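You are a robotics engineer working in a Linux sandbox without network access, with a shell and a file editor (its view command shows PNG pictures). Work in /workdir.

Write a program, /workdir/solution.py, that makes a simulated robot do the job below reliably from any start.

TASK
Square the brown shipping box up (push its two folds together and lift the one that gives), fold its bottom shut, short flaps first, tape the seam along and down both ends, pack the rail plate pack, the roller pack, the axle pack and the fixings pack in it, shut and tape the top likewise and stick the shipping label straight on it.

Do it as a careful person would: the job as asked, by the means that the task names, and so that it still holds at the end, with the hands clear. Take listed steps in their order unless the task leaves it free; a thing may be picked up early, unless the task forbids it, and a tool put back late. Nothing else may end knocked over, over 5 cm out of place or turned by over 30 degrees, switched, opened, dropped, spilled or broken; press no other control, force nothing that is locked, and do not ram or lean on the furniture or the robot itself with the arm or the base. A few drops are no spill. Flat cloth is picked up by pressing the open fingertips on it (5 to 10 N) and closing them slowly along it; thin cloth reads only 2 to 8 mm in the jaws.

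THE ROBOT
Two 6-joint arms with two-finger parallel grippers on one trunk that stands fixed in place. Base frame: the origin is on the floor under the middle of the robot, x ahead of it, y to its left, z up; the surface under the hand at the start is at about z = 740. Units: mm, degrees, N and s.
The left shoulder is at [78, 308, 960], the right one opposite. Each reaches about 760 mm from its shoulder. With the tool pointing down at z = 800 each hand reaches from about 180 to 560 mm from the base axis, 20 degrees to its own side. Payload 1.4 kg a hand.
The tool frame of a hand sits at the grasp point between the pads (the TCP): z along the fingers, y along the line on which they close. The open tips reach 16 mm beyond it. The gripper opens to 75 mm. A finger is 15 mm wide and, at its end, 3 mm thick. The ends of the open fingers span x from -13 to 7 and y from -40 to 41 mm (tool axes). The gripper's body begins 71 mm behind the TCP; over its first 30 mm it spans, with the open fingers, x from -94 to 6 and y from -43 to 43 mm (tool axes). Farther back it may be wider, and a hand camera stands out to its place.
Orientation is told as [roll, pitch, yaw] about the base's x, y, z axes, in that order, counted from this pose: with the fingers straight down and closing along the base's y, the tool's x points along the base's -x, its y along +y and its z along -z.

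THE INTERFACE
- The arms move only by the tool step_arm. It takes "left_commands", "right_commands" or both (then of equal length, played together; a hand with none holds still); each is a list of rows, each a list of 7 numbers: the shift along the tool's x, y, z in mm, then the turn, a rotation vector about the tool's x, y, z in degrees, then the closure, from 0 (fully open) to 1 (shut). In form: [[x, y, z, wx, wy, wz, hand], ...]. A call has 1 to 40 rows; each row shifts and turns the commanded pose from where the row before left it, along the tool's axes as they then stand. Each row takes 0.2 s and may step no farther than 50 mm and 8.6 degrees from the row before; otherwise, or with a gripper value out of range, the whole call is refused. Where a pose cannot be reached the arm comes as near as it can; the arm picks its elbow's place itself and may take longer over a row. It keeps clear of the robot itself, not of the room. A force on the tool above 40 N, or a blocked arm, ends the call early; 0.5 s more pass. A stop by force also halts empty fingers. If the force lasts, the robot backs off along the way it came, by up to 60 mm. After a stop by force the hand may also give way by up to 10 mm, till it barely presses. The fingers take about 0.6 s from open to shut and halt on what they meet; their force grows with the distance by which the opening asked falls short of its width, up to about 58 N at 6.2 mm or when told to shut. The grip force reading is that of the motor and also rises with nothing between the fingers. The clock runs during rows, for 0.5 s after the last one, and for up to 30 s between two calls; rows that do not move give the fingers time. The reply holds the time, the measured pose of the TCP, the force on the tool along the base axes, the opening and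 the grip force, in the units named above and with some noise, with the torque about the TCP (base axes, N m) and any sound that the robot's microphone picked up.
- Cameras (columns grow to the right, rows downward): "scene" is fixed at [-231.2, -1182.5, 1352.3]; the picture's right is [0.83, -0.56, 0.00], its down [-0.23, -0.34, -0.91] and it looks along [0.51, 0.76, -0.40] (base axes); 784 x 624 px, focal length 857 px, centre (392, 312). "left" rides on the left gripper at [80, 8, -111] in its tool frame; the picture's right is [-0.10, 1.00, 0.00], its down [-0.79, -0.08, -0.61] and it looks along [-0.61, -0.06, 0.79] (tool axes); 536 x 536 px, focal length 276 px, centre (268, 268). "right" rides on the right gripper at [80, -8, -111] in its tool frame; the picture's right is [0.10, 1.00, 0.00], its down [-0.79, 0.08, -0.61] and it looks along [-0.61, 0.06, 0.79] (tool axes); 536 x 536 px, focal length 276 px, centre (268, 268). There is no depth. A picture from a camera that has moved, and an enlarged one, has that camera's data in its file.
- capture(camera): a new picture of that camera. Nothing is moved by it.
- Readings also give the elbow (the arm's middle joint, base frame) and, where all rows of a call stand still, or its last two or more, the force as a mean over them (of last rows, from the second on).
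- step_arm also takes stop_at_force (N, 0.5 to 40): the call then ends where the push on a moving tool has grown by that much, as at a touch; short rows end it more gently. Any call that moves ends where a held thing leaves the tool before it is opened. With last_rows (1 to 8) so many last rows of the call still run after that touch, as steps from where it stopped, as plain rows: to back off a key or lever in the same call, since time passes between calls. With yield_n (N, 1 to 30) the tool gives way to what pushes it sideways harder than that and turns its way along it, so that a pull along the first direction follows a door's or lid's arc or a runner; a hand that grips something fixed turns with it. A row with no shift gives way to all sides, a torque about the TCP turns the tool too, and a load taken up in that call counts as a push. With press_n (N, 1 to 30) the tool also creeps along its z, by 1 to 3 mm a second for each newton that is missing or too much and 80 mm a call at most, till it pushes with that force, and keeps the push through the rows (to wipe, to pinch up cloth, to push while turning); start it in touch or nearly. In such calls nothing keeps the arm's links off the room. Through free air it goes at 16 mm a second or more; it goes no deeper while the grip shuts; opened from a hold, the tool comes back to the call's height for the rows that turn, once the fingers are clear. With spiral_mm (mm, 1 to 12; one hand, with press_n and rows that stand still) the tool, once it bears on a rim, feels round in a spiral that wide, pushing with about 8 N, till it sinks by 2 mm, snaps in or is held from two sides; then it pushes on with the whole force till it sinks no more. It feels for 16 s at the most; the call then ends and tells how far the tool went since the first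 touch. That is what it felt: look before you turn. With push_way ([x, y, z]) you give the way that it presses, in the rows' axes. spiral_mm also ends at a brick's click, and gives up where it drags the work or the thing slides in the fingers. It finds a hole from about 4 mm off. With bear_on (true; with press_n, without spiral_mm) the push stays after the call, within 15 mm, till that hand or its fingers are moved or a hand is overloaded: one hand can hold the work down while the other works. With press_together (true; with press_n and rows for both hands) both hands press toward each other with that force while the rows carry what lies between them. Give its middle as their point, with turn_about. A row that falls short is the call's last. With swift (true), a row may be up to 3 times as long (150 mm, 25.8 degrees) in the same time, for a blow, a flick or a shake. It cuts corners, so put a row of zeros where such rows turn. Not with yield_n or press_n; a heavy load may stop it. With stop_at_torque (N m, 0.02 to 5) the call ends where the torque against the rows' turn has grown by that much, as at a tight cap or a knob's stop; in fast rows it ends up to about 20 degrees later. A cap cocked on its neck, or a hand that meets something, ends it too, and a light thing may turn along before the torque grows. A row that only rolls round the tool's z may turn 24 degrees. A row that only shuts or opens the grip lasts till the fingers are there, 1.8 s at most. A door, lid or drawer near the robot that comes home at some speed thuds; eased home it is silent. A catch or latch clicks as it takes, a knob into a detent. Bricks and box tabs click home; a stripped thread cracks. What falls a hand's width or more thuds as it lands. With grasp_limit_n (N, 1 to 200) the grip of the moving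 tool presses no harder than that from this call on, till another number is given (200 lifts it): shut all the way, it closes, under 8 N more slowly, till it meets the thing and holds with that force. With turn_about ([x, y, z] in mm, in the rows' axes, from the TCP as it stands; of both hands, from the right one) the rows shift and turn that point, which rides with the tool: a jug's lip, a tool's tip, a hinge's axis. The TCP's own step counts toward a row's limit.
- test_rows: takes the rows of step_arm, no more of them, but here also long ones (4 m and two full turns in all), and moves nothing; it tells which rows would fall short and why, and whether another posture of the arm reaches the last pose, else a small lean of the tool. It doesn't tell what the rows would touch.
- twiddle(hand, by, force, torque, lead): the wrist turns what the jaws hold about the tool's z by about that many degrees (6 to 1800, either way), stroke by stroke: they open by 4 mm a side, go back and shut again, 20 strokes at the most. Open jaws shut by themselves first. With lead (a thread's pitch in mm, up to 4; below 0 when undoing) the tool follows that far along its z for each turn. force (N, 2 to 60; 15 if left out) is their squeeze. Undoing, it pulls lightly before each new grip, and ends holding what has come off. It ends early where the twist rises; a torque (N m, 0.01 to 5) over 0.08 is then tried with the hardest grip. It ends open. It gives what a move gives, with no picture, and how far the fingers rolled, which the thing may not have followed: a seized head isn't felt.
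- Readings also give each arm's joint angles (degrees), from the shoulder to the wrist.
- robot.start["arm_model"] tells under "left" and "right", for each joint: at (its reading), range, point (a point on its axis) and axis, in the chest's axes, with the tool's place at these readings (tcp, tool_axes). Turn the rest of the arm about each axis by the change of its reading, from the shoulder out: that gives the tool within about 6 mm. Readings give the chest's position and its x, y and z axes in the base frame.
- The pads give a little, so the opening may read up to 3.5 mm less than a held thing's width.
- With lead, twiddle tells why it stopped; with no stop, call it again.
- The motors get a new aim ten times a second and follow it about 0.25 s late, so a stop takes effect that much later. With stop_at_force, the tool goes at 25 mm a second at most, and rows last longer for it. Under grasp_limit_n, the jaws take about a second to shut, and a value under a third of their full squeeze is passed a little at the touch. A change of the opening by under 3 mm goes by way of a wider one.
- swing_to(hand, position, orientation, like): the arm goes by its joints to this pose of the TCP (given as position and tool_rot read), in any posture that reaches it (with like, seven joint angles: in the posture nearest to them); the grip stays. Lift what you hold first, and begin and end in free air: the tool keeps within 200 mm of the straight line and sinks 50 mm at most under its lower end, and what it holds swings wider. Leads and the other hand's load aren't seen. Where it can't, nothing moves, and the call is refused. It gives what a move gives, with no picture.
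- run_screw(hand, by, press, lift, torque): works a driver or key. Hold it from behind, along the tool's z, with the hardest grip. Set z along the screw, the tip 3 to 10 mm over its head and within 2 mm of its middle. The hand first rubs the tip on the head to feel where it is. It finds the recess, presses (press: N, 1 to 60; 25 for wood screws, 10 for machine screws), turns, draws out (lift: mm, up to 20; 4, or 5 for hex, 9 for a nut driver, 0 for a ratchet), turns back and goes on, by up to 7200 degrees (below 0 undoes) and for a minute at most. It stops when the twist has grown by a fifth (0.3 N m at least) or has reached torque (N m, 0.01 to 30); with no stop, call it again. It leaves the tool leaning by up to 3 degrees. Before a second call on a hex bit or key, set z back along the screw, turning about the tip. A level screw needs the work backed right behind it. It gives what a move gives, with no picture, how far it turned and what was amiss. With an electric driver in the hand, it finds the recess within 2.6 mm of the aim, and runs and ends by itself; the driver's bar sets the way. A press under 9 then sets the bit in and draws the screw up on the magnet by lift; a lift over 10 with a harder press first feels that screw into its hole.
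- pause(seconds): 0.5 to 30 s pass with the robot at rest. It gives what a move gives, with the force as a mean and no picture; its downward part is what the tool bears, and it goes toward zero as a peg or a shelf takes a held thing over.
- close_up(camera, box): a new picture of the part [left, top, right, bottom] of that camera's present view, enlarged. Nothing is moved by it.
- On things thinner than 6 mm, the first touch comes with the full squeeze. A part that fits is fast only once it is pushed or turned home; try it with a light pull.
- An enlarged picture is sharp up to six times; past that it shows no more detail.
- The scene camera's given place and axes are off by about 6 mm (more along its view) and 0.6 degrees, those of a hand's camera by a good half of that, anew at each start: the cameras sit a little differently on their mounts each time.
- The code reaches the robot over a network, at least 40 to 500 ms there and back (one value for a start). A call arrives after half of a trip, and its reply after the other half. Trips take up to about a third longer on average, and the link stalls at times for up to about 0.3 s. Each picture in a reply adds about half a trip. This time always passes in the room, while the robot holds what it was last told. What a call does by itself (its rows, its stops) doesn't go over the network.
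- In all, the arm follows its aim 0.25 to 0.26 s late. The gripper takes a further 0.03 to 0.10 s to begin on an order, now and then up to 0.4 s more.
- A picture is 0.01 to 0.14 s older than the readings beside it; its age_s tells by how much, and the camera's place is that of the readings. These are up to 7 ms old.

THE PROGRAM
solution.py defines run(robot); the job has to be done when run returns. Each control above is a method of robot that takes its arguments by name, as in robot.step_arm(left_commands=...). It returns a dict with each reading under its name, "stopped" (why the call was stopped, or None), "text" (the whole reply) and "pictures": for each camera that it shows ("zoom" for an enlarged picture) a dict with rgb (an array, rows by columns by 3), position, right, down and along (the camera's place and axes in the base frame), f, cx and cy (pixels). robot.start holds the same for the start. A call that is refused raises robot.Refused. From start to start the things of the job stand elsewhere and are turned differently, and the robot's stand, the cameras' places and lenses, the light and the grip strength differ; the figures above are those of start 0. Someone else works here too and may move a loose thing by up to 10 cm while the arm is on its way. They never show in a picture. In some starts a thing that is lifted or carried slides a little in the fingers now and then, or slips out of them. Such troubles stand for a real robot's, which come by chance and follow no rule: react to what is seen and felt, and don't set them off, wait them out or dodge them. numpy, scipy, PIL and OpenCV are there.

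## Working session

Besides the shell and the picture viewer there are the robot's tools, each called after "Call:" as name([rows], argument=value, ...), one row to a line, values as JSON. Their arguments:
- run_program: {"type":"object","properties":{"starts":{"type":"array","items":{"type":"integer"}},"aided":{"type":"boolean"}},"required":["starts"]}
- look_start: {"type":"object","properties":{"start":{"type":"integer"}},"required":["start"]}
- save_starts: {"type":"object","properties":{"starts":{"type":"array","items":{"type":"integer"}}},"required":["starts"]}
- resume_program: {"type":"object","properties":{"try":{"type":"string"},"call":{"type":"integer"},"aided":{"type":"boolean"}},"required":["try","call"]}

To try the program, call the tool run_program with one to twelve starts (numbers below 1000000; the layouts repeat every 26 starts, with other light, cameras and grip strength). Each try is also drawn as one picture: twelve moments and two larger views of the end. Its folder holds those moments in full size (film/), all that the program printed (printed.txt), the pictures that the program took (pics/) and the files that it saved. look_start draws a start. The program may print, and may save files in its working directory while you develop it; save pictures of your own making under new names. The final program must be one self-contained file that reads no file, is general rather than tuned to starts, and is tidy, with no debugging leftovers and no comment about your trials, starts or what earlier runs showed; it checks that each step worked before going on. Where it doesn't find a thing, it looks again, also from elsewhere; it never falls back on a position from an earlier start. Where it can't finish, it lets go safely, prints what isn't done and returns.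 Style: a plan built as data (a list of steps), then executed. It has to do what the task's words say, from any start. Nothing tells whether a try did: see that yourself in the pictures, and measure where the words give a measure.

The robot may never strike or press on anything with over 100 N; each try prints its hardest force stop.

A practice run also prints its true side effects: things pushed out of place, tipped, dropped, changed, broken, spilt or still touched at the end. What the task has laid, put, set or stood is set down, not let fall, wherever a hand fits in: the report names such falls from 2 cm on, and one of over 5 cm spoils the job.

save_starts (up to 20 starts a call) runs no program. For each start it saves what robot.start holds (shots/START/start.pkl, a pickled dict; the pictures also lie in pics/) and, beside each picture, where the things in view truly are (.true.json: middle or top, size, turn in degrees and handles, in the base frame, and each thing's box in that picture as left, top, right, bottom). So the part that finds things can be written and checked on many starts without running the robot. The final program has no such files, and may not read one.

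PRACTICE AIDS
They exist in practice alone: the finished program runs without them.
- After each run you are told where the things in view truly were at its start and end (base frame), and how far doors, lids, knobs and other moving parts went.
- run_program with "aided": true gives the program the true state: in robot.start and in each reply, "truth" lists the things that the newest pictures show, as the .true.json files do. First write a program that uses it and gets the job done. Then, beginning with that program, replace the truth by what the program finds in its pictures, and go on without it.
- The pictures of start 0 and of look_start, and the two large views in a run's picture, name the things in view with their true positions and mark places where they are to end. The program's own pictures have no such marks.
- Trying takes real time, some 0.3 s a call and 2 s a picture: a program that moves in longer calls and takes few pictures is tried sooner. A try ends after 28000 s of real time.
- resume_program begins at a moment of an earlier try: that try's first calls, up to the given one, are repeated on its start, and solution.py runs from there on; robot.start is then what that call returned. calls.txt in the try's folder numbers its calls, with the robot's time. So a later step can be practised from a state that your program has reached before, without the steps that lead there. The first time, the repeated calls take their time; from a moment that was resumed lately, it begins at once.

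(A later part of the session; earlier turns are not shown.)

```bash
cd /workdir && for d in runs/072* runs/078* runs/084*; do echo -n "${d: -3} "; grep -h "  lies \| shift_in_ \|in_hand  [rafa][aoxi]" $d/moves.txt | awk '/lies/{printf "%s %s | ", substr($3,1,2),$4} /shift_in/{printf "SHIFT %s %s | ", $4,$5} /in_hand/{split($4,a,","); split($5,b,","); printf "(%s,%s) ", a[1], b[2]}'; echo; done
```

```text
106 (0,0) (-1,0) (-1,-1) (1,0) ra -1,1,-1 | (-1,0) ro -3,-1,-1 | (0,-1) ax -2,1,-1 | (0,3) fi -1,2,-1 | wh -6,-5,-1 | 
108 (0,0) (1,2) (0,0) ra 1,2,0 | (0,0) ro -2,0,-1 | (0,0) (1,3) ax -2,0,0 | (0,-1) (0,-1) fi -2,3,0 | SHIFT 18,27,46 F0,0,1 | fi 1,5,0 | 
111 (0,-1) (0,-2) (2,-1) (3,-1) ra -2,5,-2 | (-1,0) ro -6,3,-1 | (-1,-1) ax -5,3,0 | SHIFT 10,-25,50 F0,1,1 | ax 1,6,2 | (-1,0) fi -1,6,-1 | wh -9,-4,-1 | 
115 (-1,1) (0,-2) (-1,0) (0,0) ra -3,1,0 | (0,0) ro -5,0,-1 | (0,-1) ax -4,-2,-1 | SHIFT 13,-28,57 F2,1,5 | ax 0,3,0 | (0,-20) (0,-1) fi -3,3,-1 | SHIFT 15,30,49 F0,1,1 | fi -1,4,0 | wh -6,-8,0 | 
120 (0,0) (-1,0) (0,3) ra -1,1,-1 | (0,0) ro -3,-1,0 | (0,-1) ax -3,1,0 | (1,-5) (0,0) fi -4,2,-1 | SHIFT 16,29,45 F0,0,0 | fi 0,7,0 | wh -4,-2,0 | 
121 (0,0) (-4,0) ra -2,-3,0 | (5,22) (0,0) ro -2,-2,0 | (0,-1) ax -2,-2,0 | (-1,0) (0,-1) fi -2,3,-2 | wh -6,-4,-1 | 
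122 (1,0) (-2,-1) (0,0) (0,0) ra -4,3,1 | (1,0) ro 0,3,0 | (0,0) ax -3,3,0 | (0,-1) fi -6,5,0 | SHIFT 17,31,48 F-1,0,0 | fi 0,4,1 | wh -5,-4,0 | 
124 (-1,0) (-1,0) (-1,-1) (-1,-1) (-4,0) ra -3,3,0 | (0,3) ro -4,1,-1 | (-2,-2) ax -3,1,0 | SHIFT 18,-26,49 F0,0,1 | ax 3,5,2 | (0,-1) fi -1,4,0 | wh -2,-1,-2 | 
125 (-1,1) (-2,-1) (0,0) ra -4,3,0 | (1,-21) (-1,0) ro -1,-2,0 | 
127 (-1,0) (0,0) (-1,-2) (-1,0) (-1,0) ra -5,2,-1 | (-1,0) ro -3,1,-1 | (-1,-2) ax -3,1,-1 | (-1,-1) fi -6,3,-1 | SHIFT 21,27,46 F0,0,0 | fi 1,5,-1 | wh -3,-3,-1 | 
142 (0,0) (2,0) (0,0) (1,0) ra -2,-1,0 | (-1,0) ro -3,-1,0 | (0,-1) ax -2,0,0 | (-1,-1) (-1,0) fi 1,1,-1 | wh -17,-7,-1 | 
145 (-1,0) (-2,0) 
130 (-1,0) (0,1) (-1,0) (0,0) ra -2,1,0 | (0,0) ro -2,1,0 | (0,-1) ax -1,2,0 | (-1,0) fi -2,1,-1 | wh -8,-6,0 | 
131 (0,0) (0,1) (0,0) 
133 (-1,0) (0,2) ra -2,1,-1 | (-1,1) ro -4,0,-2 | (-1,-1) ax 2,3,-1 | (0,4) fi 1,2,-2 | wh -3,-7,-1 | 
135 (-2,0) (0,-1) (-1,0) (1,0) ra -2,1,-1 | (-1,1) ro -3,-1,0 | (-1,-1) ax -1,-1,0 | (-2,0) (-1,0) fi 0,0,0 | wh -6,-4,-1 | 
136 (0,0) (0,1) (-1,0) (1,0) ra -3,5,-1 | (3,0) (0,0) ro -5,2,-1 | (0,-1) ax -4,4,0 | SHIFT 13,-25,50 F-1,-1,1 | ax 2,5,1 | (0,0) fi -3,4,-1 | SHIFT 18,27,48 F1,2,0 | fi -1,6,0 | wh -11,-4,-1 | 
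138 (1,-1) (1,2) (0,1) (2,0) ra 0,2,0 | (0,0) ro -1,1,-1 | (0,-1) ax 2,1,1 | (0,-1) fi 0,2,0 | wh -7,-4,0 | 
139 (0,0) (-1,0) (-1,-1) (-1,0) ra -1,0,0 | (0,0) ro -3,0,-1 | (-1,-1) ax -1,-1,-1 | (0,-1) fi 0,3,0 | wh -8,-1,-1 | 
140 (-1,-1) (1,-1) (0,0) ra -8,3,0 | SHIFT 40,28,20 F0,0,0 | ra 1,4,-1 | (0,0) ro -4,1,-1 | (0,-1) ax -3,-1,0 | SHIFT 16,-27,49 F0,0,1 | ax 2,5,0 | (0,0) fi -4,3,0 | SHIFT 17,27,48 F0,0,0 | fi 0,4,-1 | wh -8,-6,-1 | 
143 (-1,-1) (-1,1) ra 14,2,-1 | SHIFT 41,27,19 F0,-1,1 | ra -1,1,-1 | (-1,1) (-2,0) ro -3,0,0 | (-2,-1) ax -1,-1,0 | (-2,-1) fi -1,2,-1 | wh -5,-3,-1 | 
144 (-1,0) (-1,1) (0,0) ra 0,1,0 | (0,1) ro -3,1,0 | (1,-1) (0,-1) ax 0,1,-1 | (1,0) fi -2,2,0 | SHIFT 16,30,48 F1,2,0 | fi -2,6,0 | wh -7,-3,-1 | 
149 (1,0) (2,-1) (0,0) ra -5,0,0 | (-3,0) (0,0) ro -4,1,0 | (0,-2) ax -4,0,0 | SHIFT 14,-26,55 F-1,-1,1 | ax 2,6,0 | (1,-1) (0,1) fi -4,3,-1 | SHIFT 15,28,49 F1,0,0 | fi 0,7,-1 | wh -9,0,-1 | 
150 (-1,0) (-1,0) (2,-18) (-1,0) (2,0) ra -3,0,-1 | (-1,2) ro -1,-2,0 | (-1,-1) ax -1,-1,0 | (-3,-1) (-1,-1) fi -1,-1,-1 | wh -10,-4,0 | 
151 (0,1) (0,-1) (0,0) ra -10,8,0 | SHIFT 42,30,19 F1,1,0 | ra -3,2,-1 | (0,-3) (0,0) ro -5,1,-1 | (0,-1) ax -5,0,-1 | SHIFT 16,-25,46 F-2,-2,1 | ax 2,2,-1 | (0,-1) fi -7,5,-2 | SHIFT 18,30,45 F2,3,0 | fi 0,5,-1 | wh -3,-2,0 | 
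152 (0,0) (-1,2) (-1,0) (0,-1) ra 2,0,0 | (-1,1) ro -2,-2,0 | (0,-1) ax -1,-1,0 | (-3,-1) fi -3,0,0 | SHIFT 18,25,48 F2,1,0 | fi 1,5,0 | wh -6,-4,-1 | 
153 (-1,1) (0,0) (0,3) (-1,0) (1,0) ra 1,-2,0 | (-1,1) ro 0,0,0 | (-1,-1) ax -1,0,-1 | (-1,0) fi -1,2,0 | wh -12,-7,-1 | 
154 (0,0) (-1,0) (4,9) (3,3) ra -5,3,-1 | (1,1) ro -5,2,-1 | (0,-1) ax -4,2,-1 | SHIFT 12,-29,46 F-2,-1,0 | ax 2,5,-1 | (-1,0) (0,1) fi -6,3,-1 | SHIFT 17,26,48 F1,1,1 | fi -1,5,-1 | wh -9,-3,-1 | 
155 (-2,0) (-2,0) (-1,-2) (-3,0) ra -1,1,0 | (-2,0) ro -4,1,0 | (-2,-2) ax -3,1,0 | SHIFT 16,-25,49 F-1,-1,0 | ax 2,5,0 | (-2,-1) fi -3,4,-1 | SHIFT 19,29,48 F-1,0,1 | fi -1,4,-1 | wh -9,-7,-1 | 
157 (-1,0) (-2,1) (-1,0) (2,0) ra 0,1,0 | (-1,1) ro -2,0,0 | (-2,-1) ax -3,0,0 | (-2,-2) fi -4,0,-1 | SHIFT 18,29,48 F1,1,1 | fi -1,6,0 | wh -2,-3,-1 | 
158 (0,0) (0,1) (-1,-1) (1,0) ra 0,0,-1 | (0,1) ro -1,-1,0 | (0,-1) ax 0,-1,0 | (-1,0) fi 0,2,0 | wh -6,-3,-1 | 
160 (-1,0) (0,3) (0,0) ra 0,-1,-1 | (-1,1) ro -4,-1,-1 | (0,0) (-1,-1) ax -2,1,-1 | (-1,0) (-1,-1) fi -1,2,-1 | wh -9,-3,-1 | 
163 (1,-1) (2,-1) (0,4) (4,3) ra -7,1,-1 | SHIFT 42,30,44 F-2,-2,13 | ra -2,-1,-3 | (0,4) ro -9,3,-2 | SHIFT 17,-25,39 F0,-1,10 | ro -9,11,1 | SHIFT 17,-24,16 F0,0,1 | ro -2,5,-1 | (0,2) ax -8,3,-1 | SHIFT 14,-24,61 F1,2,7 | ax NONE | ax NONE | ax NONE | ax NONE | ax NONE | ax NONE | 
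171 (0,0) (0,0) (1,0) ra 0,0,-1 | (0,1) ro -1,-1,-1 | (-1,-2) ax -4,-2,0 | SHIFT 17,-24,58 F0,0,5 | ax -3,-12,-7 | SHIFT 17,-25,58 F0,2,5 | ax NONE | (0,2) (1,0) fi -3,-2,-1 | SHIFT 20,30,75 F3,1,12 | fi -3,-5,4 | SHIFT 20,37,61 F4,2,6 | fi -4,-3,0 | SHIFT 17,30,63 F2,0,8 | wh -6,0,-1 | 
172 (0,0) (0,0) (1,0) ra -2,1,-1 | (0,0) ro -2,3,-1 | (1,-1) ax -3,3,-1 | (1,2) (1,-1) fi -1,4,-1 | wh -5,-4,0 | 
174 (1,0) (-1,1) (0,-1) (2,0) ra 2,2,0 | (0,0) ro 1,1,0 | (1,-1) ax 2,1,0 | (1,0) fi -1,2,-1 | wh -11,-4,0 | 
```

```bash
cd /workdir; cat src/j_packs.py
```

```text
# ---------------------------------------------------------------- the packs
# They wait on the left, clear of the work, and go into the middle of the box in two stacks, which leaves the short flaps room to bend.
# The long pack lies toward one end, so that the flap at the other can be bent past it.

# Each has its place along and across the box, the pack under it, and how far along it may lie from that place.
STACKS = {"rail plate": (25, 27, None, 6), "roller": (0, -27, None, 8), "axle": (0, -27, "roller", 3), "fixings": (0, 27, "rail plate", 2)}
WAITING_LINE, HOVER = 150.0, 52.0
DEPTHS = (1, 0.8, 0.6, 0.3, 0.15)


def pack_grip(name, flip, tilt, shift=0.0, lean=0.0):
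    """The tool's pose, in a pack's frame, when it holds the pack across its width."""
    tips = (shift, 0, 8 + 26 * abs(sin(lean)) - PACKS[name][2] / 2)
    return pose(rot=turn(EZ, 180 * flip)) @ tip_at(tips, turn(EX, lean) @ turn(EY, -tilt) @ TOOL_DOWN)


def pack_load(name, grip):
    length, _, height = PACKS[name]
    return Load(name, grip, 1.2, balls=[(x * (length - height) / 2, y, 0, height / 2) for x in (-1, -0.5, 0, 0.5, 1) for y in (-8, 8)])


def squared(grip):
    """What becomes of a leaning grip when the jaws have turned the pack square to them."""
    return pose(grip[:3, 3], tool_axes(grip[:3, 2] * (1, 0, 1), EY * grip[1, 1]))


def above(tool, up=HOVER):
    """A pose from which the fingers come down to another without straying along the line on which they close."""
    return shifted(tool, up * (EZ - tool[2, 1] * tool[:3, 1]))


def pick_cases(scene, name, tool):
    return [(each, scene.blocks(name)) for each in (tool, above(tool))]


def any_grip(job, name):
    """An arm and a grip with which a pack can be taken where it lies, and the room that they have."""
    frame, found = job.scene.packs[name], []
    for arm in job.rig.arms:
        for flip in (0, 1):
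            numbers, room = best_posture(arm, lambda *numbers: pick_cases(job.scene, name, frame @ pack_grip(name, flip, *numbers)),
                                         [(-15, 8, 48), (-8, 0, 8), (-12, 0, 12)], PACKS[name][1] + 20, tries=40)
            found.append((arm, pack_grip(name, flip, *numbers), room))
    return max(found, key=lambda way: way[2] + 25 * (way[0] is job.rig.left))


def take_pack(job, name, arm, grip):
    rig, scene = job.rig, job.scene
    last, width = scene.packs[name], PACKS[name][1]
    rig.travel(arm, above(last @ grip), scene.blocks(), width + 24)
    if strayed(last, see_pack(job, name, roam=False), 15, 12):
        raise Trouble("the %s pack is no longer where it was" % name)
    tool = scene.packs[name] @ grip
    arm.opening = max(width + vec(24, 18, 12), key=lambda opening: min(5, clearances(arm.shape(tool, opening)[0][:12], scene.blocks(name, "table")).min()))
    rig.move({arm: above(tool, 32)}, rest=1)
    scene.handled.add(name)
    rig.move({arm: rig.settle(arm, above(tool, 32)) @ tool}, rest=1)
    if abs(rig.grip(arm, 45) + 2 - width) > 6:
        raise Trouble("the fingers have missed the %s pack" % name)
    along, _, up = (inverse(scene.packs[name]) @ rig.at(arm))[:3, 3]
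    arm.load = pack_load(name, squared(pose((along, grip[1, 3], up), grip[:3, :3])))
    rig.move({arm: above(tool)}, rest=1)


def check_pack_in_hand(job, arm):
    name = arm.load.name
    grip = find_in_hand(job.eyes.shoot(arm), name, [CUBE * PACKS[name] / 2], arm.load.grip)
    if grip is None:
        raise Trouble("the %s pack has slipped" % name)
    if strayed(grip, arm.load.grip, 14, 8):
        raise Trouble("the %s pack has turned in the fingers" % name)
    arm.load = pack_load(name, grip)


def release_pack(job, arm, place):
    """Sets the pack down at a place just under it."""
    rig, width = job.rig, PACKS[arm.load.name][1]
    tool = place @ arm.load.grip
    rig.move({arm: shifted(tool, 10 * EZ)}, rest=1)
    tool = rig.settle(arm, shifted(tool, 10 * EZ)) @ tool
    rig.move({arm: shifted(tool, -2 * EZ)}, speed=60, rest=1)
    arm.load = Load()
    rig.move({arm: tool})
    rig.jaws(arm, width + 11)


def lay_flat(job, name):
    """Tips a pack over if it has come to rest on its side or its end."""
    rig, scene, last = job.rig, job.scene, job.scene.packs[name]
    high, wide = abs(last[2, :3] @ PACKS[name]), PACKS[name][2]
    if abs(last[2, 2]) > 0.5:
        return

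    def tipping(angle, back, flip, way, tilt, lean):
        edge = flat_pose(*last[:2, 3], TABLE + angle / 20, heading(last[:3, 2]) + 90 + 180 * flip) @ pose(way * wide / 2 * EY, turn(EX, -way * angle))
        return edge @ tip_at((0, -way * wide / 2, high - 18), turn(EX, way * lean) @ turn(EY, -tilt) @ TOOL_DOWN) @ pose(-back * EZ)

    def plan(arm, *manner):
        posture, room = best_posture(arm, lambda *posture: [(tipping(*stage, *manner, *posture), scene.blocks(name)) for stage in itertools.product((48, 0), (0, HOVER))],
                                     [(-15, 8, 45), (0, 0, 8)], wide + 20, tries=40)
        return room, arm, (*manner, *posture)

    room, arm, manner = max((plan(*each) for each in itertools.product(rig.arms, (0, 1), (1, -1))), key=lambda found: found[0])
    if room < -4:
        raise Trouble("no hand can tip the %s pack over" % name)
    make_way(job, arm)
    rig.travel(arm, tipping(0, HOVER, *manner), scene.blocks(), wide + 24)
    if strayed(last, see_pack(job, name, roam=False), 8, 8):
        raise Trouble("the %s pack is no longer where it was" % name)
    scene.handled.add(name)
    rig.move({arm: tipping(0, 0, *manner)}, rest=1)
    rig.grip(arm, 20)
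    rig.move({arm: [tipping(angle, 0, *manner) for angle in (16, 32, 48)]}, rest=1)
    rig.jaws(arm, wide + 20)
    rig.move({arm: tipping(48, HOVER, *manner)}, speed=40, rest=1)
    if abs(see_pack(job, name)[2, 2]) < 0.5:
        raise Trouble("the %s pack still does not lie flat" % name)


def waiting_place(job, name, arm, grip):
    """The free place farthest from the work where an arm can put a pack, and the left one can take it again."""
    scene, left = job.scene, job.rig.left

    def needs(frame, half):
        fingers = [(x, side * (half[1] + 12), 0, 9) for x in (-14, 0, 14) for side in (-1, 1)]
        return moved_balls(frame, np.vstack([speckle((np.eye(4), half * (1, 1, 0))) + (0, 0, 0, 7), fingers]))

    half, blocks, places = PACKS[name] / 2, scene.blocks(name, "table"), []
    others = np.vstack([(0, 0, 0, 0)] + [needs(frame, PACKS[other] / 2) for other, frame in scene.packs.items() if other != name])
    for x, y, skew in itertools.product(range(240, 600, 14), range(0, int(scene.left_edge) - 25, 14), (0, -20, 20, -45, 45)):
        out = vec(x, y) - ARM_BASE["left"][:2]
        place = flat_pose(x, y, TABLE + half[2], heading(out) + skew)
        outline = apply(place, CUBE * half)
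        if norm(out) > 265 and outline[:, 0].min() > scene.front_edge + 12 and outline[:, 1].max() < scene.left_edge - 14:
            places.append((min(outline[:, 1].min(), WAITING_LINE + 15) + 0.08 * min(y, 390) - 0.08 * abs(norm(out) - 330) - 0.2 * abs(skew), place))
    for _, place in sorted(places, key=lambda pair: -pair[0]):
        if min(clearances(others, [(place, half)]).min(), clearances(needs(place, half), blocks).min()) > 2:
            for turned in (place, place @ pose(rot=turn(EZ, 180))):
                if min(posture_room(each, pick_cases(scene, name, tool), 70) for each, tool in ((arm, turned @ grip), (left, place @ pack_grip(name, 0, 14)))) > 6:
                    return turned
    raise Trouble("there is no free place for the %s pack" % name)


def set_pack_aside(job, name):
    rig, scene = job.rig, job.scene
    lay_flat(job, name)
    arm, grip, room = any_grip(job, name)
    if room < -4:
        raise Trouble("no hand can take the %s pack" % name)
    place = waiting_place(job, name, arm, squared(grip))
    make_way(job, arm)
    take_pack(job, name, arm, grip)
    rig.travel(arm, above(place @ arm.load.grip), scene.blocks(name))
    scene.packs[name] = place
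    check_pack_in_hand(job, arm)
    release_pack(job, arm, place)
    rig.move({arm: above(rig.aim[arm])}, rest=1)
    see_pack(job, name)


def clear_work_place(job):
    """Moves the packs that lie where the box and the hands will have to go, and the others too if they take up too much room."""
    scene, moves = job.scene, dict.fromkeys(PACKS, 0)

    def in_the_way(name):
        return apply(scene.packs[name], CUBE * PACKS[name] / 2)[:, 1].min() < WAITING_LINE - 12

    while any(in_the_way(name) for name in PACKS):
        names = ([name for name in PACKS if in_the_way(name) and moves[name] < 2] or [name for name in PACKS if not moves[name] and any_grip(job, name)[2] > 4]
                 or [name for name in PACKS if in_the_way(name) and moves[name] < 3])
        if not names:
            return
        name = next((name for name in sorted(names, key=moves.get) if any_grip(job, name)[2] > 4), names[0])
        set_pack_aside(job, name)
        moves[name] += 1


def place_in_box(box, name):
    along, across, under, _ = STACKS[name]
    return box.frame @ pose((along, across, 2 * CARD + PACKS[name][2] / 2 + (PACKS[under][2] if under else 0)))


def plan_lowering(job, name):
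    """The grip with which the left hand can reach a pack's place in the box, and the pack's poses on its way there from above (1)."""
    scene, blocks = job.scene, job.scene.blocks(name, "box") + job.scene.box.blocks(left=0, right=0)

    def lowering(share, lean, lean_x, lean_y):
        place, high = place_in_box(scene.box, name), ramp(share, (0.3, 1), (0, 1))
        rise = TABLE + scene.box.top + FLAP + 28 + PACKS[name][2] / 2 - place[2, 3]
        return place @ pose((0, STACKS[name][1] * ramp(share, (0.2, 0.6), (0, -0.6)), share * rise), from_rotvec((lean + high * (lean_y - lean), high * lean_x, 0)))

    def cases(tilt, shift, *leans):
        return [(lowering(share, *leans) @ pack_grip(name, 0, tilt, shift), blocks) for share in (0, 1, 0.3, 0.65)]

    tilt, shift, *leans = choose(job.rig.left, cases, [(0, 10, 18), (-10, 2, 16), (-10, 0, 10), (-25, 0, 10), (-10, 0, 25)], PACKS[name][1] + 12)
    return pack_grip(name, 0, tilt, shift), lambda share: lowering(share, *leans)


def leave_in_box(job, lowering):
    rig, left = job.rig, job.rig.left
    name, grip = left.load.name, left.load.grip
    release_pack(job, left, lowering(0))
    job.scene.packs.pop(name, None)
    rig.move({left: [lowering(share) @ grip for share in DEPTHS[::-1]]}, speed=150, rest=1)


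def put_in_box(job, name):
    rig, scene, left = job.rig, job.scene, job.rig.left
    if name not in scene.packs:
        return
    lay_flat(job, name)
    grip, lowering = plan_lowering(job, name)

    def room(frame):
        return posture_room(left, pick_cases(scene, name, frame @ grip), PACKS[name][1] + 20)

    def best_way_round():
        return max((scene.packs[name] @ pose(rot=turn(EZ, angle)) for angle in (0, 180)), key=room)

    if room(best_way_round()) < 2:
        set_pack_aside(job, name)
    scene.packs[name] = best_way_round()
    swept = np.vstack([left.shape(lowering(share) @ grip)[0] for share in (0, 1)])
    rig.travel(rig.right, lookout(rig.right, int(between(swept, rig.right.shape(lookout(rig.right, 1))[0]) > 45)), scene.blocks())
    take_pack(job, name, left, grip)
    rig.travel(left, lowering(1) @ left.load.grip, scene.blocks(name))
    check_pack_in_hand(job, left)
    expect_box(job)
    rig.move({left: [lowering(share) @ left.load.grip for share in DEPTHS]})
    leave_in_box(job, lowering)


def look_into_box(job):
    """A picture from over the box's near side, which shows both its ends alike."""
    box, left, blocks = job.scene.box, job.rig.left, job.scene.blocks()

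    def viewing(back, up, *lean):
        return box.frame @ tip_at((0, -back, box.top + FLAP + up), pointing(*lean, 0), MOUNTS["left"][:3, 3])

    manner = choose(left, lambda *manner: [(viewing(*manner), blocks)], [(85, 110, 135), (165, 180, 220), (-4, 0, 14), (-8, 0, 12)], tries=40)
    job.rig.travel(left, viewing(*manner), blocks, 0)
    return job.eyes.shoot(left)


def shift_in_box(job, name, by):
    """Shifts a pack that lies near its place along the box."""
    rig, left = job.rig, job.rig.left
    grip, lowering = plan_lowering(job, name)
    rig.travel(left, lowering(1) @ grip, job.scene.blocks(), PACKS[name][1] + 11)
    rig.move({left: [lowering(share) @ grip for share in (*DEPTHS, 0)]}, rest=1)
    rig.grip(left, 45)
    left.load = pack_load(name, shifted(grip, ((inverse(lowering(0)) @ rig.at(left))[0, 3] + by - grip[0, 3]) * EX))
    leave_in_box(job, lowering)


def centre_in_box(job, name):
    """Looks for a pack in the box, and shifts it if it is in the way of a short flap."""
    scene = job.scene
    for _ in range(3):
        picture = look_into_box(job)
        place = place_in_box(see_box(job, [picture], roam=False), name)
        found = fit_on_table([picture], name, [CUBE * PACKS[name] / 2], [place], scene.blocks("table"), (20, 12, 6, 4, 3), least=0.3)
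        if found is None or strayed(place, found, 25, 10):
            floor = apply(scene.box.frame, [(u, v, 25) for u in range(-116, 117, 4) for v in range(-80, 81, 4)])
            if sample(picture.mask(name) * (picture.rgb @ COLOURS[name][4] > 35), picture.project(floor)[0]).sum() < 15:
                raise Trouble("the %s pack is not in the box" % name)
            return
        off = (inverse(place) @ found)[0, 3]
        if abs(off) < STACKS[name][3]:
            return
        shift_in_box(job, name, -off)
```

```bash
cd /workdir; cat src/z_plan.py; cat src/c_rig.py
```

```text
# ---------------------------------------------------------------- the plan

def put_gun_back(job):
    """Slides the gun to where it lay, or as near to that as the hand reaches."""
    scene = job.scene
    right_gun(job)
    inward, middle = unit(level(ARM_BASE["right"] - scene.gun_home[:3, 3])), pose((-130, 48, 0))
    changes = sorted(itertools.product((0, 10, 20, 30), range(-20, 21, 5)), key=lambda change: norm(vec(*change) * (1, 2)))
    places = (shifted(scene.gun_home, shift * inward) @ middle @ pose(rot=turn(EZ, angle)) @ inverse(middle) for shift, angle in changes)
    goal = next((place for place in places if sliding_grip(job, place)[1] > 2), scene.gun_home)
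    if strayed(scene.gun, goal, 20, 8):
        slide_gun(job, goal)
    if strayed(scene.gun @ middle, scene.gun_home @ middle, 45, 26):
        raise Trouble("the tape gun is not back in its place")


def hands_clear(job):
    for arm in job.rig.arms:
        job.rig.travel(arm, lookout(arm), obstacles(job, arm))


def ease_off(job, by):
    """Stops pressing, and moves the hands a little away from the table, the robot and each other."""
    job.rig.move({arm: shifted(job.rig.at(arm), by * vec(1, -arm.outward, 1)) for arm in job.rig.arms}, rest=2)


def let_go(job):
    """Sets down what the hands hold and takes them clear."""
    rig, scene = job.rig, job.scene
    for by in (0, 8, 14, 20):
        if job.manages(ease_off, by):
            break
    for arm in rig.arms:
        if arm.load.weight and rig.width(arm) < 12:
            arm.load = Load()
        if arm.load.name == "gun":
            lay_gun_down(job)
        elif arm.load.name in scene.packs:
            rig.travel(arm, above(scene.packs[arm.load.name] @ arm.load.grip), scene.blocks(arm.load.name))
            release_pack(job, arm, scene.packs[arm.load.name])
        elif rig.squeeze[arm]:
            arm.load = Load()
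            rig.jaws(arm, min(75, rig.width(arm) + 25))
    hands_clear(job)


def look_again(job):
    scene = job.scene
    if scene.gun_home is not None:
        pictures = [job.eyes.shoot(arm) for arm in (None, *job.rig.arms)]
        scene.doubts += [scene.box.folded(*fold) for fold in FOLDS if not scene.box.lying]
        see_box(job, pictures)
        job.manages(see_gun, pictures)
        for name in scene.handled & set(scene.packs):
            seen = job.manages(see_pack, name, pictures + [peer(job, job.rig.left, scene.packs[name][:3, 3], EZ)])
            if scene.box.turns == 3 and (not seen or np.all(np.abs(inverse(scene.box.frame) @ scene.packs[name])[:2, 3] < (HALF_LENGTH, HALF_WIDTH))):
                del scene.packs[name]  # it is looked for in the box later
        if not scene.box.lying and strayed(scene.box_home, scene.box.frame, 45, 10):
            job.manages(carry_box, scene.box_home)


def closing(end):
    return [("fold the %s's short flaps" % end, fold_short_flaps), ("turn the box for shutting its %s" % end, set_box_askew, FOLDING_DRIFTS[end]),
            *[("fold the %s's %s long flap" % (end, name), fold_long_flap, name) for name in LONG_POSTURES], ("tape the %s" % end, tape_seam)]


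def packing(name):
    return [("put the %s pack in" % name, put_in_box, name), ("see that the %s pack lies right" % name, centre_in_box, name)]


PLAN = [("find the things", survey),
        ("move the packs out of the way", clear_work_place),
        ("square the box up", square_box),
        ("stand the box bottom up", turn_box, 1),
        *closing("bottom"),
        ("turn the box over", turn_box, 3),
        *[step for name in STACKS for step in packing(name)],
        *closing("top"),
        ("stick the label on", stick_label),
        ("see that the label is straight", check_label),
        ("put the tape gun back", put_gun_back),
        ("take the hands clear", hands_clear)]
ATTEMPTS = 6


class Job:
    def __init__(self, robot):
        self.rig, self.scene = Rig(robot), Scene()
        self.eyes = Eyes(self.rig)

    def manages(self, action, *arguments):
        try:
            action(self, *arguments)
        except (Trouble, self.rig.robot.Refused) as trouble:
            print("Trouble:", trouble)
            return False
        return True

    def gets_through(self, action, *arguments):
        """Tries a step several times, letting go and looking again in between."""
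        for _ in range(ATTEMPTS):
            if self.manages(action, *arguments):
                return True
            if not all(any(self.manages(remedy) for _ in range(3)) for remedy in (let_go, look_again)):
                break
        return False


def run(robot):
    job = Job(robot)
    for number, (_, *step) in enumerate(PLAN):
        if not job.gets_through(*step):
            print("Not done:", "; ".join(text for text, *_ in PLAN[number:]))
            return
    print("The box is packed, taped and labelled.")
# ---------------------------------------------------------------- moving

class Trouble(Exception):
    """A step did not go as it should."""


def tip_at(point, axes, at=TIP):
    """The tool pose that has these axes and puts one of the tool's points at a place."""
    return pose(np.asarray(point, float) - axes @ at, axes)


def posture_room(arm, cases, opening, enough=-1e9):
    """The least room over cases of a tool pose, blocks and maybe the other arm's balls; the fingertips may touch."""
    least = 99.0
    for tool, blocks, *others in cases:
        balls, spare = arm.shape(tool, opening)
        room = clearances(balls, blocks)
        least = min(least, 2 * spare, room[FINGER_COUNT:ARM_COUNT].min(), 2 * room[8:FINGER_COUNT].min() + 18, 4 * room[4:8].min() + 40,
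                    *(between(balls, other) - 10 for other in others))
        if least < enough:
            break
    return least


def best_posture(arm, cases, spans, opening=0.0, tries=100):
    """Seeks the numbers whose cases leave an arm ample room; spans holds the least, the usual and the most of each."""
    chance, (low, usual, high) = np.random.default_rng(0), np.array(spans, float).T

    def merit(numbers, enough=-1e9):
        oddness = 4 * norm((numbers - usual) / (high - low))
        return min(30, posture_room(arm, cases(*numbers), opening, enough + oddness)) - oddness

    found = []
    for numbers in [usual] + sorted(chance.uniform(low, high, (tries, len(low))), key=lambda seed: -merit(seed, -40))[:2]:
        best = merit(numbers)
        for spread in np.linspace(0.16, 0.01, tries):
            trial = np.clip(numbers + (high - low) * chance.normal(0, spread, len(low)) * (chance.random(len(low)) < 0.6), low, high)
            gained = merit(trial, best)
            if gained > best:
                numbers, best = trial, gained
        found.append((numbers, best))
    return max(found, key=lambda pair: pair[1])


def choose(arm, cases, spans, opening=0.0, tries=100):
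    numbers, room = best_posture(arm, cases, spans, opening, tries)
    if room < -8:
        raise Trouble("the %s arm has no room for this" % arm.side)
    return numbers


class Rig:
    """Moves the arms. Poses given to it and by it are true ones; it turns them into what the motors read."""

    def __init__(self, robot):
        self.robot, self.reply = robot, robot.pause(seconds=0.5)
        self.left, self.right = self.arms = Arm("left"), Arm("right")
        self.command, self.aim, self.squeeze, self.adrift, self.chance = {}, {}, {}, set(), np.random.default_rng(0)
        for arm in self.arms:
            arm.opening = self.width(arm)
            self.squeeze[arm] = self.reply[arm.side + "_finger_force"] > 8
            self.take_over(arm)

    def other(self, arm):
        return self.right if arm is self.left else self.left

    def read(self, arm):
        roll, pitch, yaw = self.reply[arm.side + "_tool_rot"]
        return pose(self.reply[arm.side + "_position"], turn(EZ, yaw) @ turn(EY, pitch) @ turn(EX, roll) @ TOOL_DOWN)

    def at(self, arm):
        return arm.against_load(arm.true_pose(self.read(arm)), -FLEX)

    def tip(self, arm):
        return apply(self.at(arm), TIP)

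    def force(self, arm):
        return vec(*self.reply[arm.side + "_wrist_force"])

    def width(self, arm):
        return self.reply[arm.side + "_width"]

    def take_over(self, arm):
        self.aim[arm] = self.at(arm)
        self.command[arm] = arm.against_load(self.read(arm), GIVE)

    def anchor(self, arm):
        """Rows count from the last command, which a stop leaves uncertain; a swing makes it known again."""
        angles = Rotation.from_matrix(self.command[arm][:3, :3] @ TOOL_DOWN).as_euler("xyz", degrees=True)
        self.adrift.discard(arm)
        self.reply = self.robot.swing_to(hand=arm.side, position=self.command[arm][:3, 3].tolist(), orientation=angles.tolist(),
                                         like=self.reply[arm.side + "_joint angles"])

    def wait(self, seconds):
        self.reply = self.robot.pause(seconds=seconds)

    def rows(self, arm, poses):
        """Rows that lead an arm through poses, and the commands before and after each."""
        commands, rows = [self.command[arm]], []
        closure = 1.0 if self.squeeze[arm] else min(1.0, max(0.0, 1 - arm.opening / 75))
        for tool in poses:
            step = inverse(commands[-1]) @ arm.read_pose(arm.against_load(tool, GIVE + FLEX))
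            six = np.append(step[:3, 3], to_rotvec(step[:3, :3]))
            six /= max(1.0, norm(six[:3]) / 49.5, norm(six[3:]) / 8.5)
            rows.append([float(value) for value in six] + [closure])
            commands.append(commands[-1] @ small_pose(six))
        return rows, commands

    def in_steps(self, paths, speed, spin):
        """The paths of the arms, cut into equally many rows."""
        paths = {arm: [self.aim[arm]] + (path if isinstance(path, list) else [path]) for arm, path in paths.items()}
        length = max(len(path) for path in paths.values())
        paths = {arm: path + path[-1:] * (length - len(path)) for arm, path in paths.items()}
        fine = {arm: [] for arm in paths}
        for i in range(1, length):
            gaps = np.max([gap(path[i - 1], path[i]) for path in paths.values()], axis=0)
            count = max(1, math.ceil(max(gaps / (0.2 * speed, 0.2 * spin))))
            for arm, path in paths.items():
                fine[arm] += [blend(path[i - 1], path[i], (k + 1) / count) for k in range(count)]
        return fine

    def move(self, paths, speed=100.0, spin=30.0, rest=0, **options):
        """Leads arms along straight lines through poses; paths maps each arm to a pose or a list of them."""
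        fine = {arm: path + path[-1:] * rest for arm, path in self.in_steps(paths, speed, spin).items()}
        for first in range(0, max(len(path) for path in fine.values()), 40):
            plans = {arm: self.rows(arm, path[first:first + 40]) for arm, path in fine.items()}
            self.reply = self.robot.step_arm(**{arm.side + "_commands": rows for arm, (rows, _) in plans.items()}, **options)
            stop, short = self.reply["stopped"], re.search(r"out of reach.*?row (\d+)", self.reply["text"])
            for arm, (rows, commands) in plans.items():
                done = int(short[1]) if short else len(rows)
                self.command[arm], self.aim[arm] = commands[done], fine[arm][first + done - 1]
            for arm in self.arms if stop else ():
                if "(%s hand): the held thing left" % arm.side in stop:
                    arm.load = Load()
                self.take_over(arm)
            if stop or short:
                self.adrift.update(self.arms)
                raise Trouble(stop or "a pose was out of reach")

    def jaws(self, arm, opening, rest=2):
        arm.opening, self.squeeze[arm] = opening, False
        self.move({arm: self.aim[arm]}, rest=rest)

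    def grip(self, arm, force):
        """Shuts the jaws on something and tells their width."""
        self.squeeze[arm] = True
        self.move({arm: self.aim[arm]}, rest=4, grasp_limit_n=force)
        arm.opening = self.width(arm)
        return arm.opening

    def settle(self, arm, goal):
        """Makes up for what a free hand trails by; returns that correction, to be put before later poses."""
        trim = goal @ inverse(self.at(arm)) @ self.aim[arm] @ inverse(goal)
        if gap(trim @ goal, goal)[0] > 25:
            raise Trouble("a hand is held back by something")
        self.move({arm: trim @ goal}, speed=40, rest=1)
        return trim

    def room(self, arm, tool, blocks, others=None):
        """The least room that an arm has at a pose."""
        balls, spare = arm.shape(tool)
        room = min(4 * spare, clearances(balls, blocks).min())
        return room if others is None else min(room, between(balls, others) - 15)

    def route(self, arm, goal, blocks, margin=18.0):
        """Joint angles along a free way to a goal, or None."""
        others = self.other(arm).shape(self.at(self.other(arm)))[0]
        ends = [self.aim[arm], goal]
        rooms = [self.room(arm, end, blocks, others) for end in ends]
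        if rooms[1] < -5:
            return None

        def roomy(tool):
            room = self.room(arm, tool, blocks, others)
            return room >= margin or any(room >= there - 3 + 0.15 * np.dot(gap(tool, end), (1, 2)) for end, there in zip(ends, rooms))

        def spread(a, b):
            return [a + (b - a) * share for share in np.linspace(0, 1, int(np.max(np.abs(b - a) * (3, 3, 3, 2, 2, 1)) / 7) + 2)[1:]]

        def free(a, b):
            points = spread(a, b)
            return all(roomy(arm.tool(joints)) for joints in points[::-4] + points)

        def straightened(way):
            for i in range(len(way) - 2, 0, -1):
                if free(way[i - 1], way[i + 1]):
                    del way[i]
            return way[:1] + [joints for a, b in zip(way, way[1:]) for joints in spread(a, b)]

        trees, chance = [[[arm.joints(end)]] for end in ends], self.chance
        for attempt in range(-1, 240):
            side = attempt % 2
            way = trees[side][0]
            if attempt >= 0:
                way = trees[side][0 if attempt < 8 else chance.integers(len(trees[side]))]
                tool = arm.tool(way[-1])
                if attempt < 8:
                    step = arm.joints(shifted(tool, (60 * EZ, 130 * EZ, -70 * tool[:3, 2], 200 * EZ - 60 * EX)[attempt // 2]))
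                else:
                    step = way[-1] + chance.uniform(0, 0.6) * (trees[1 - side][0][0] - way[-1]) + chance.normal(0, 18, 6) - (0, 10, 0, 0, 0, 0)
                if not free(way[-1], step):
                    continue
                way = way + [step]
                trees[side].append(way)
            for rest in sorted(trees[1 - side], key=lambda other: norm(other[-1] - way[-1]))[:3]:
                if free(way[-1], rest[-1]):
                    return straightened(rest + way[::-1] if side else way + rest[::-1])
        return None

    def travel(self, arm, goal, blocks, opening=None):
        """Takes one arm through free air to a pose."""
        if opening is not None:
            arm.opening, self.squeeze[arm] = opening, False
        way = self.route(arm, goal, blocks) or self.route(arm, goal, blocks, margin=6.0)
        if way is None:
            raise Trouble("there is no free way for the %s arm" % arm.side)
        poses, row = [arm.tool(joints) for joints in way], (32, 6.5) if arm.load.weight else (46, 8)
        marks = np.cumsum([0] + [max(np.divide(gap(a, b), row)) + 1e-6 for a, b in zip(poses, poses[1:])])
        stops = np.append(np.linspace(0, marks[-1], math.ceil(marks[-1]) + 1)[1:-1], (max(0, marks[-1] - 0.3), marks[-1]))
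        self.move({arm: [arm.tool(vec(*(np.interp(stop, marks, angles) for angles in np.transpose(way)))) for stop in stops]}, 247, 42.4, rest=1)
        if arm in self.adrift:
            self.anchor(arm)
```

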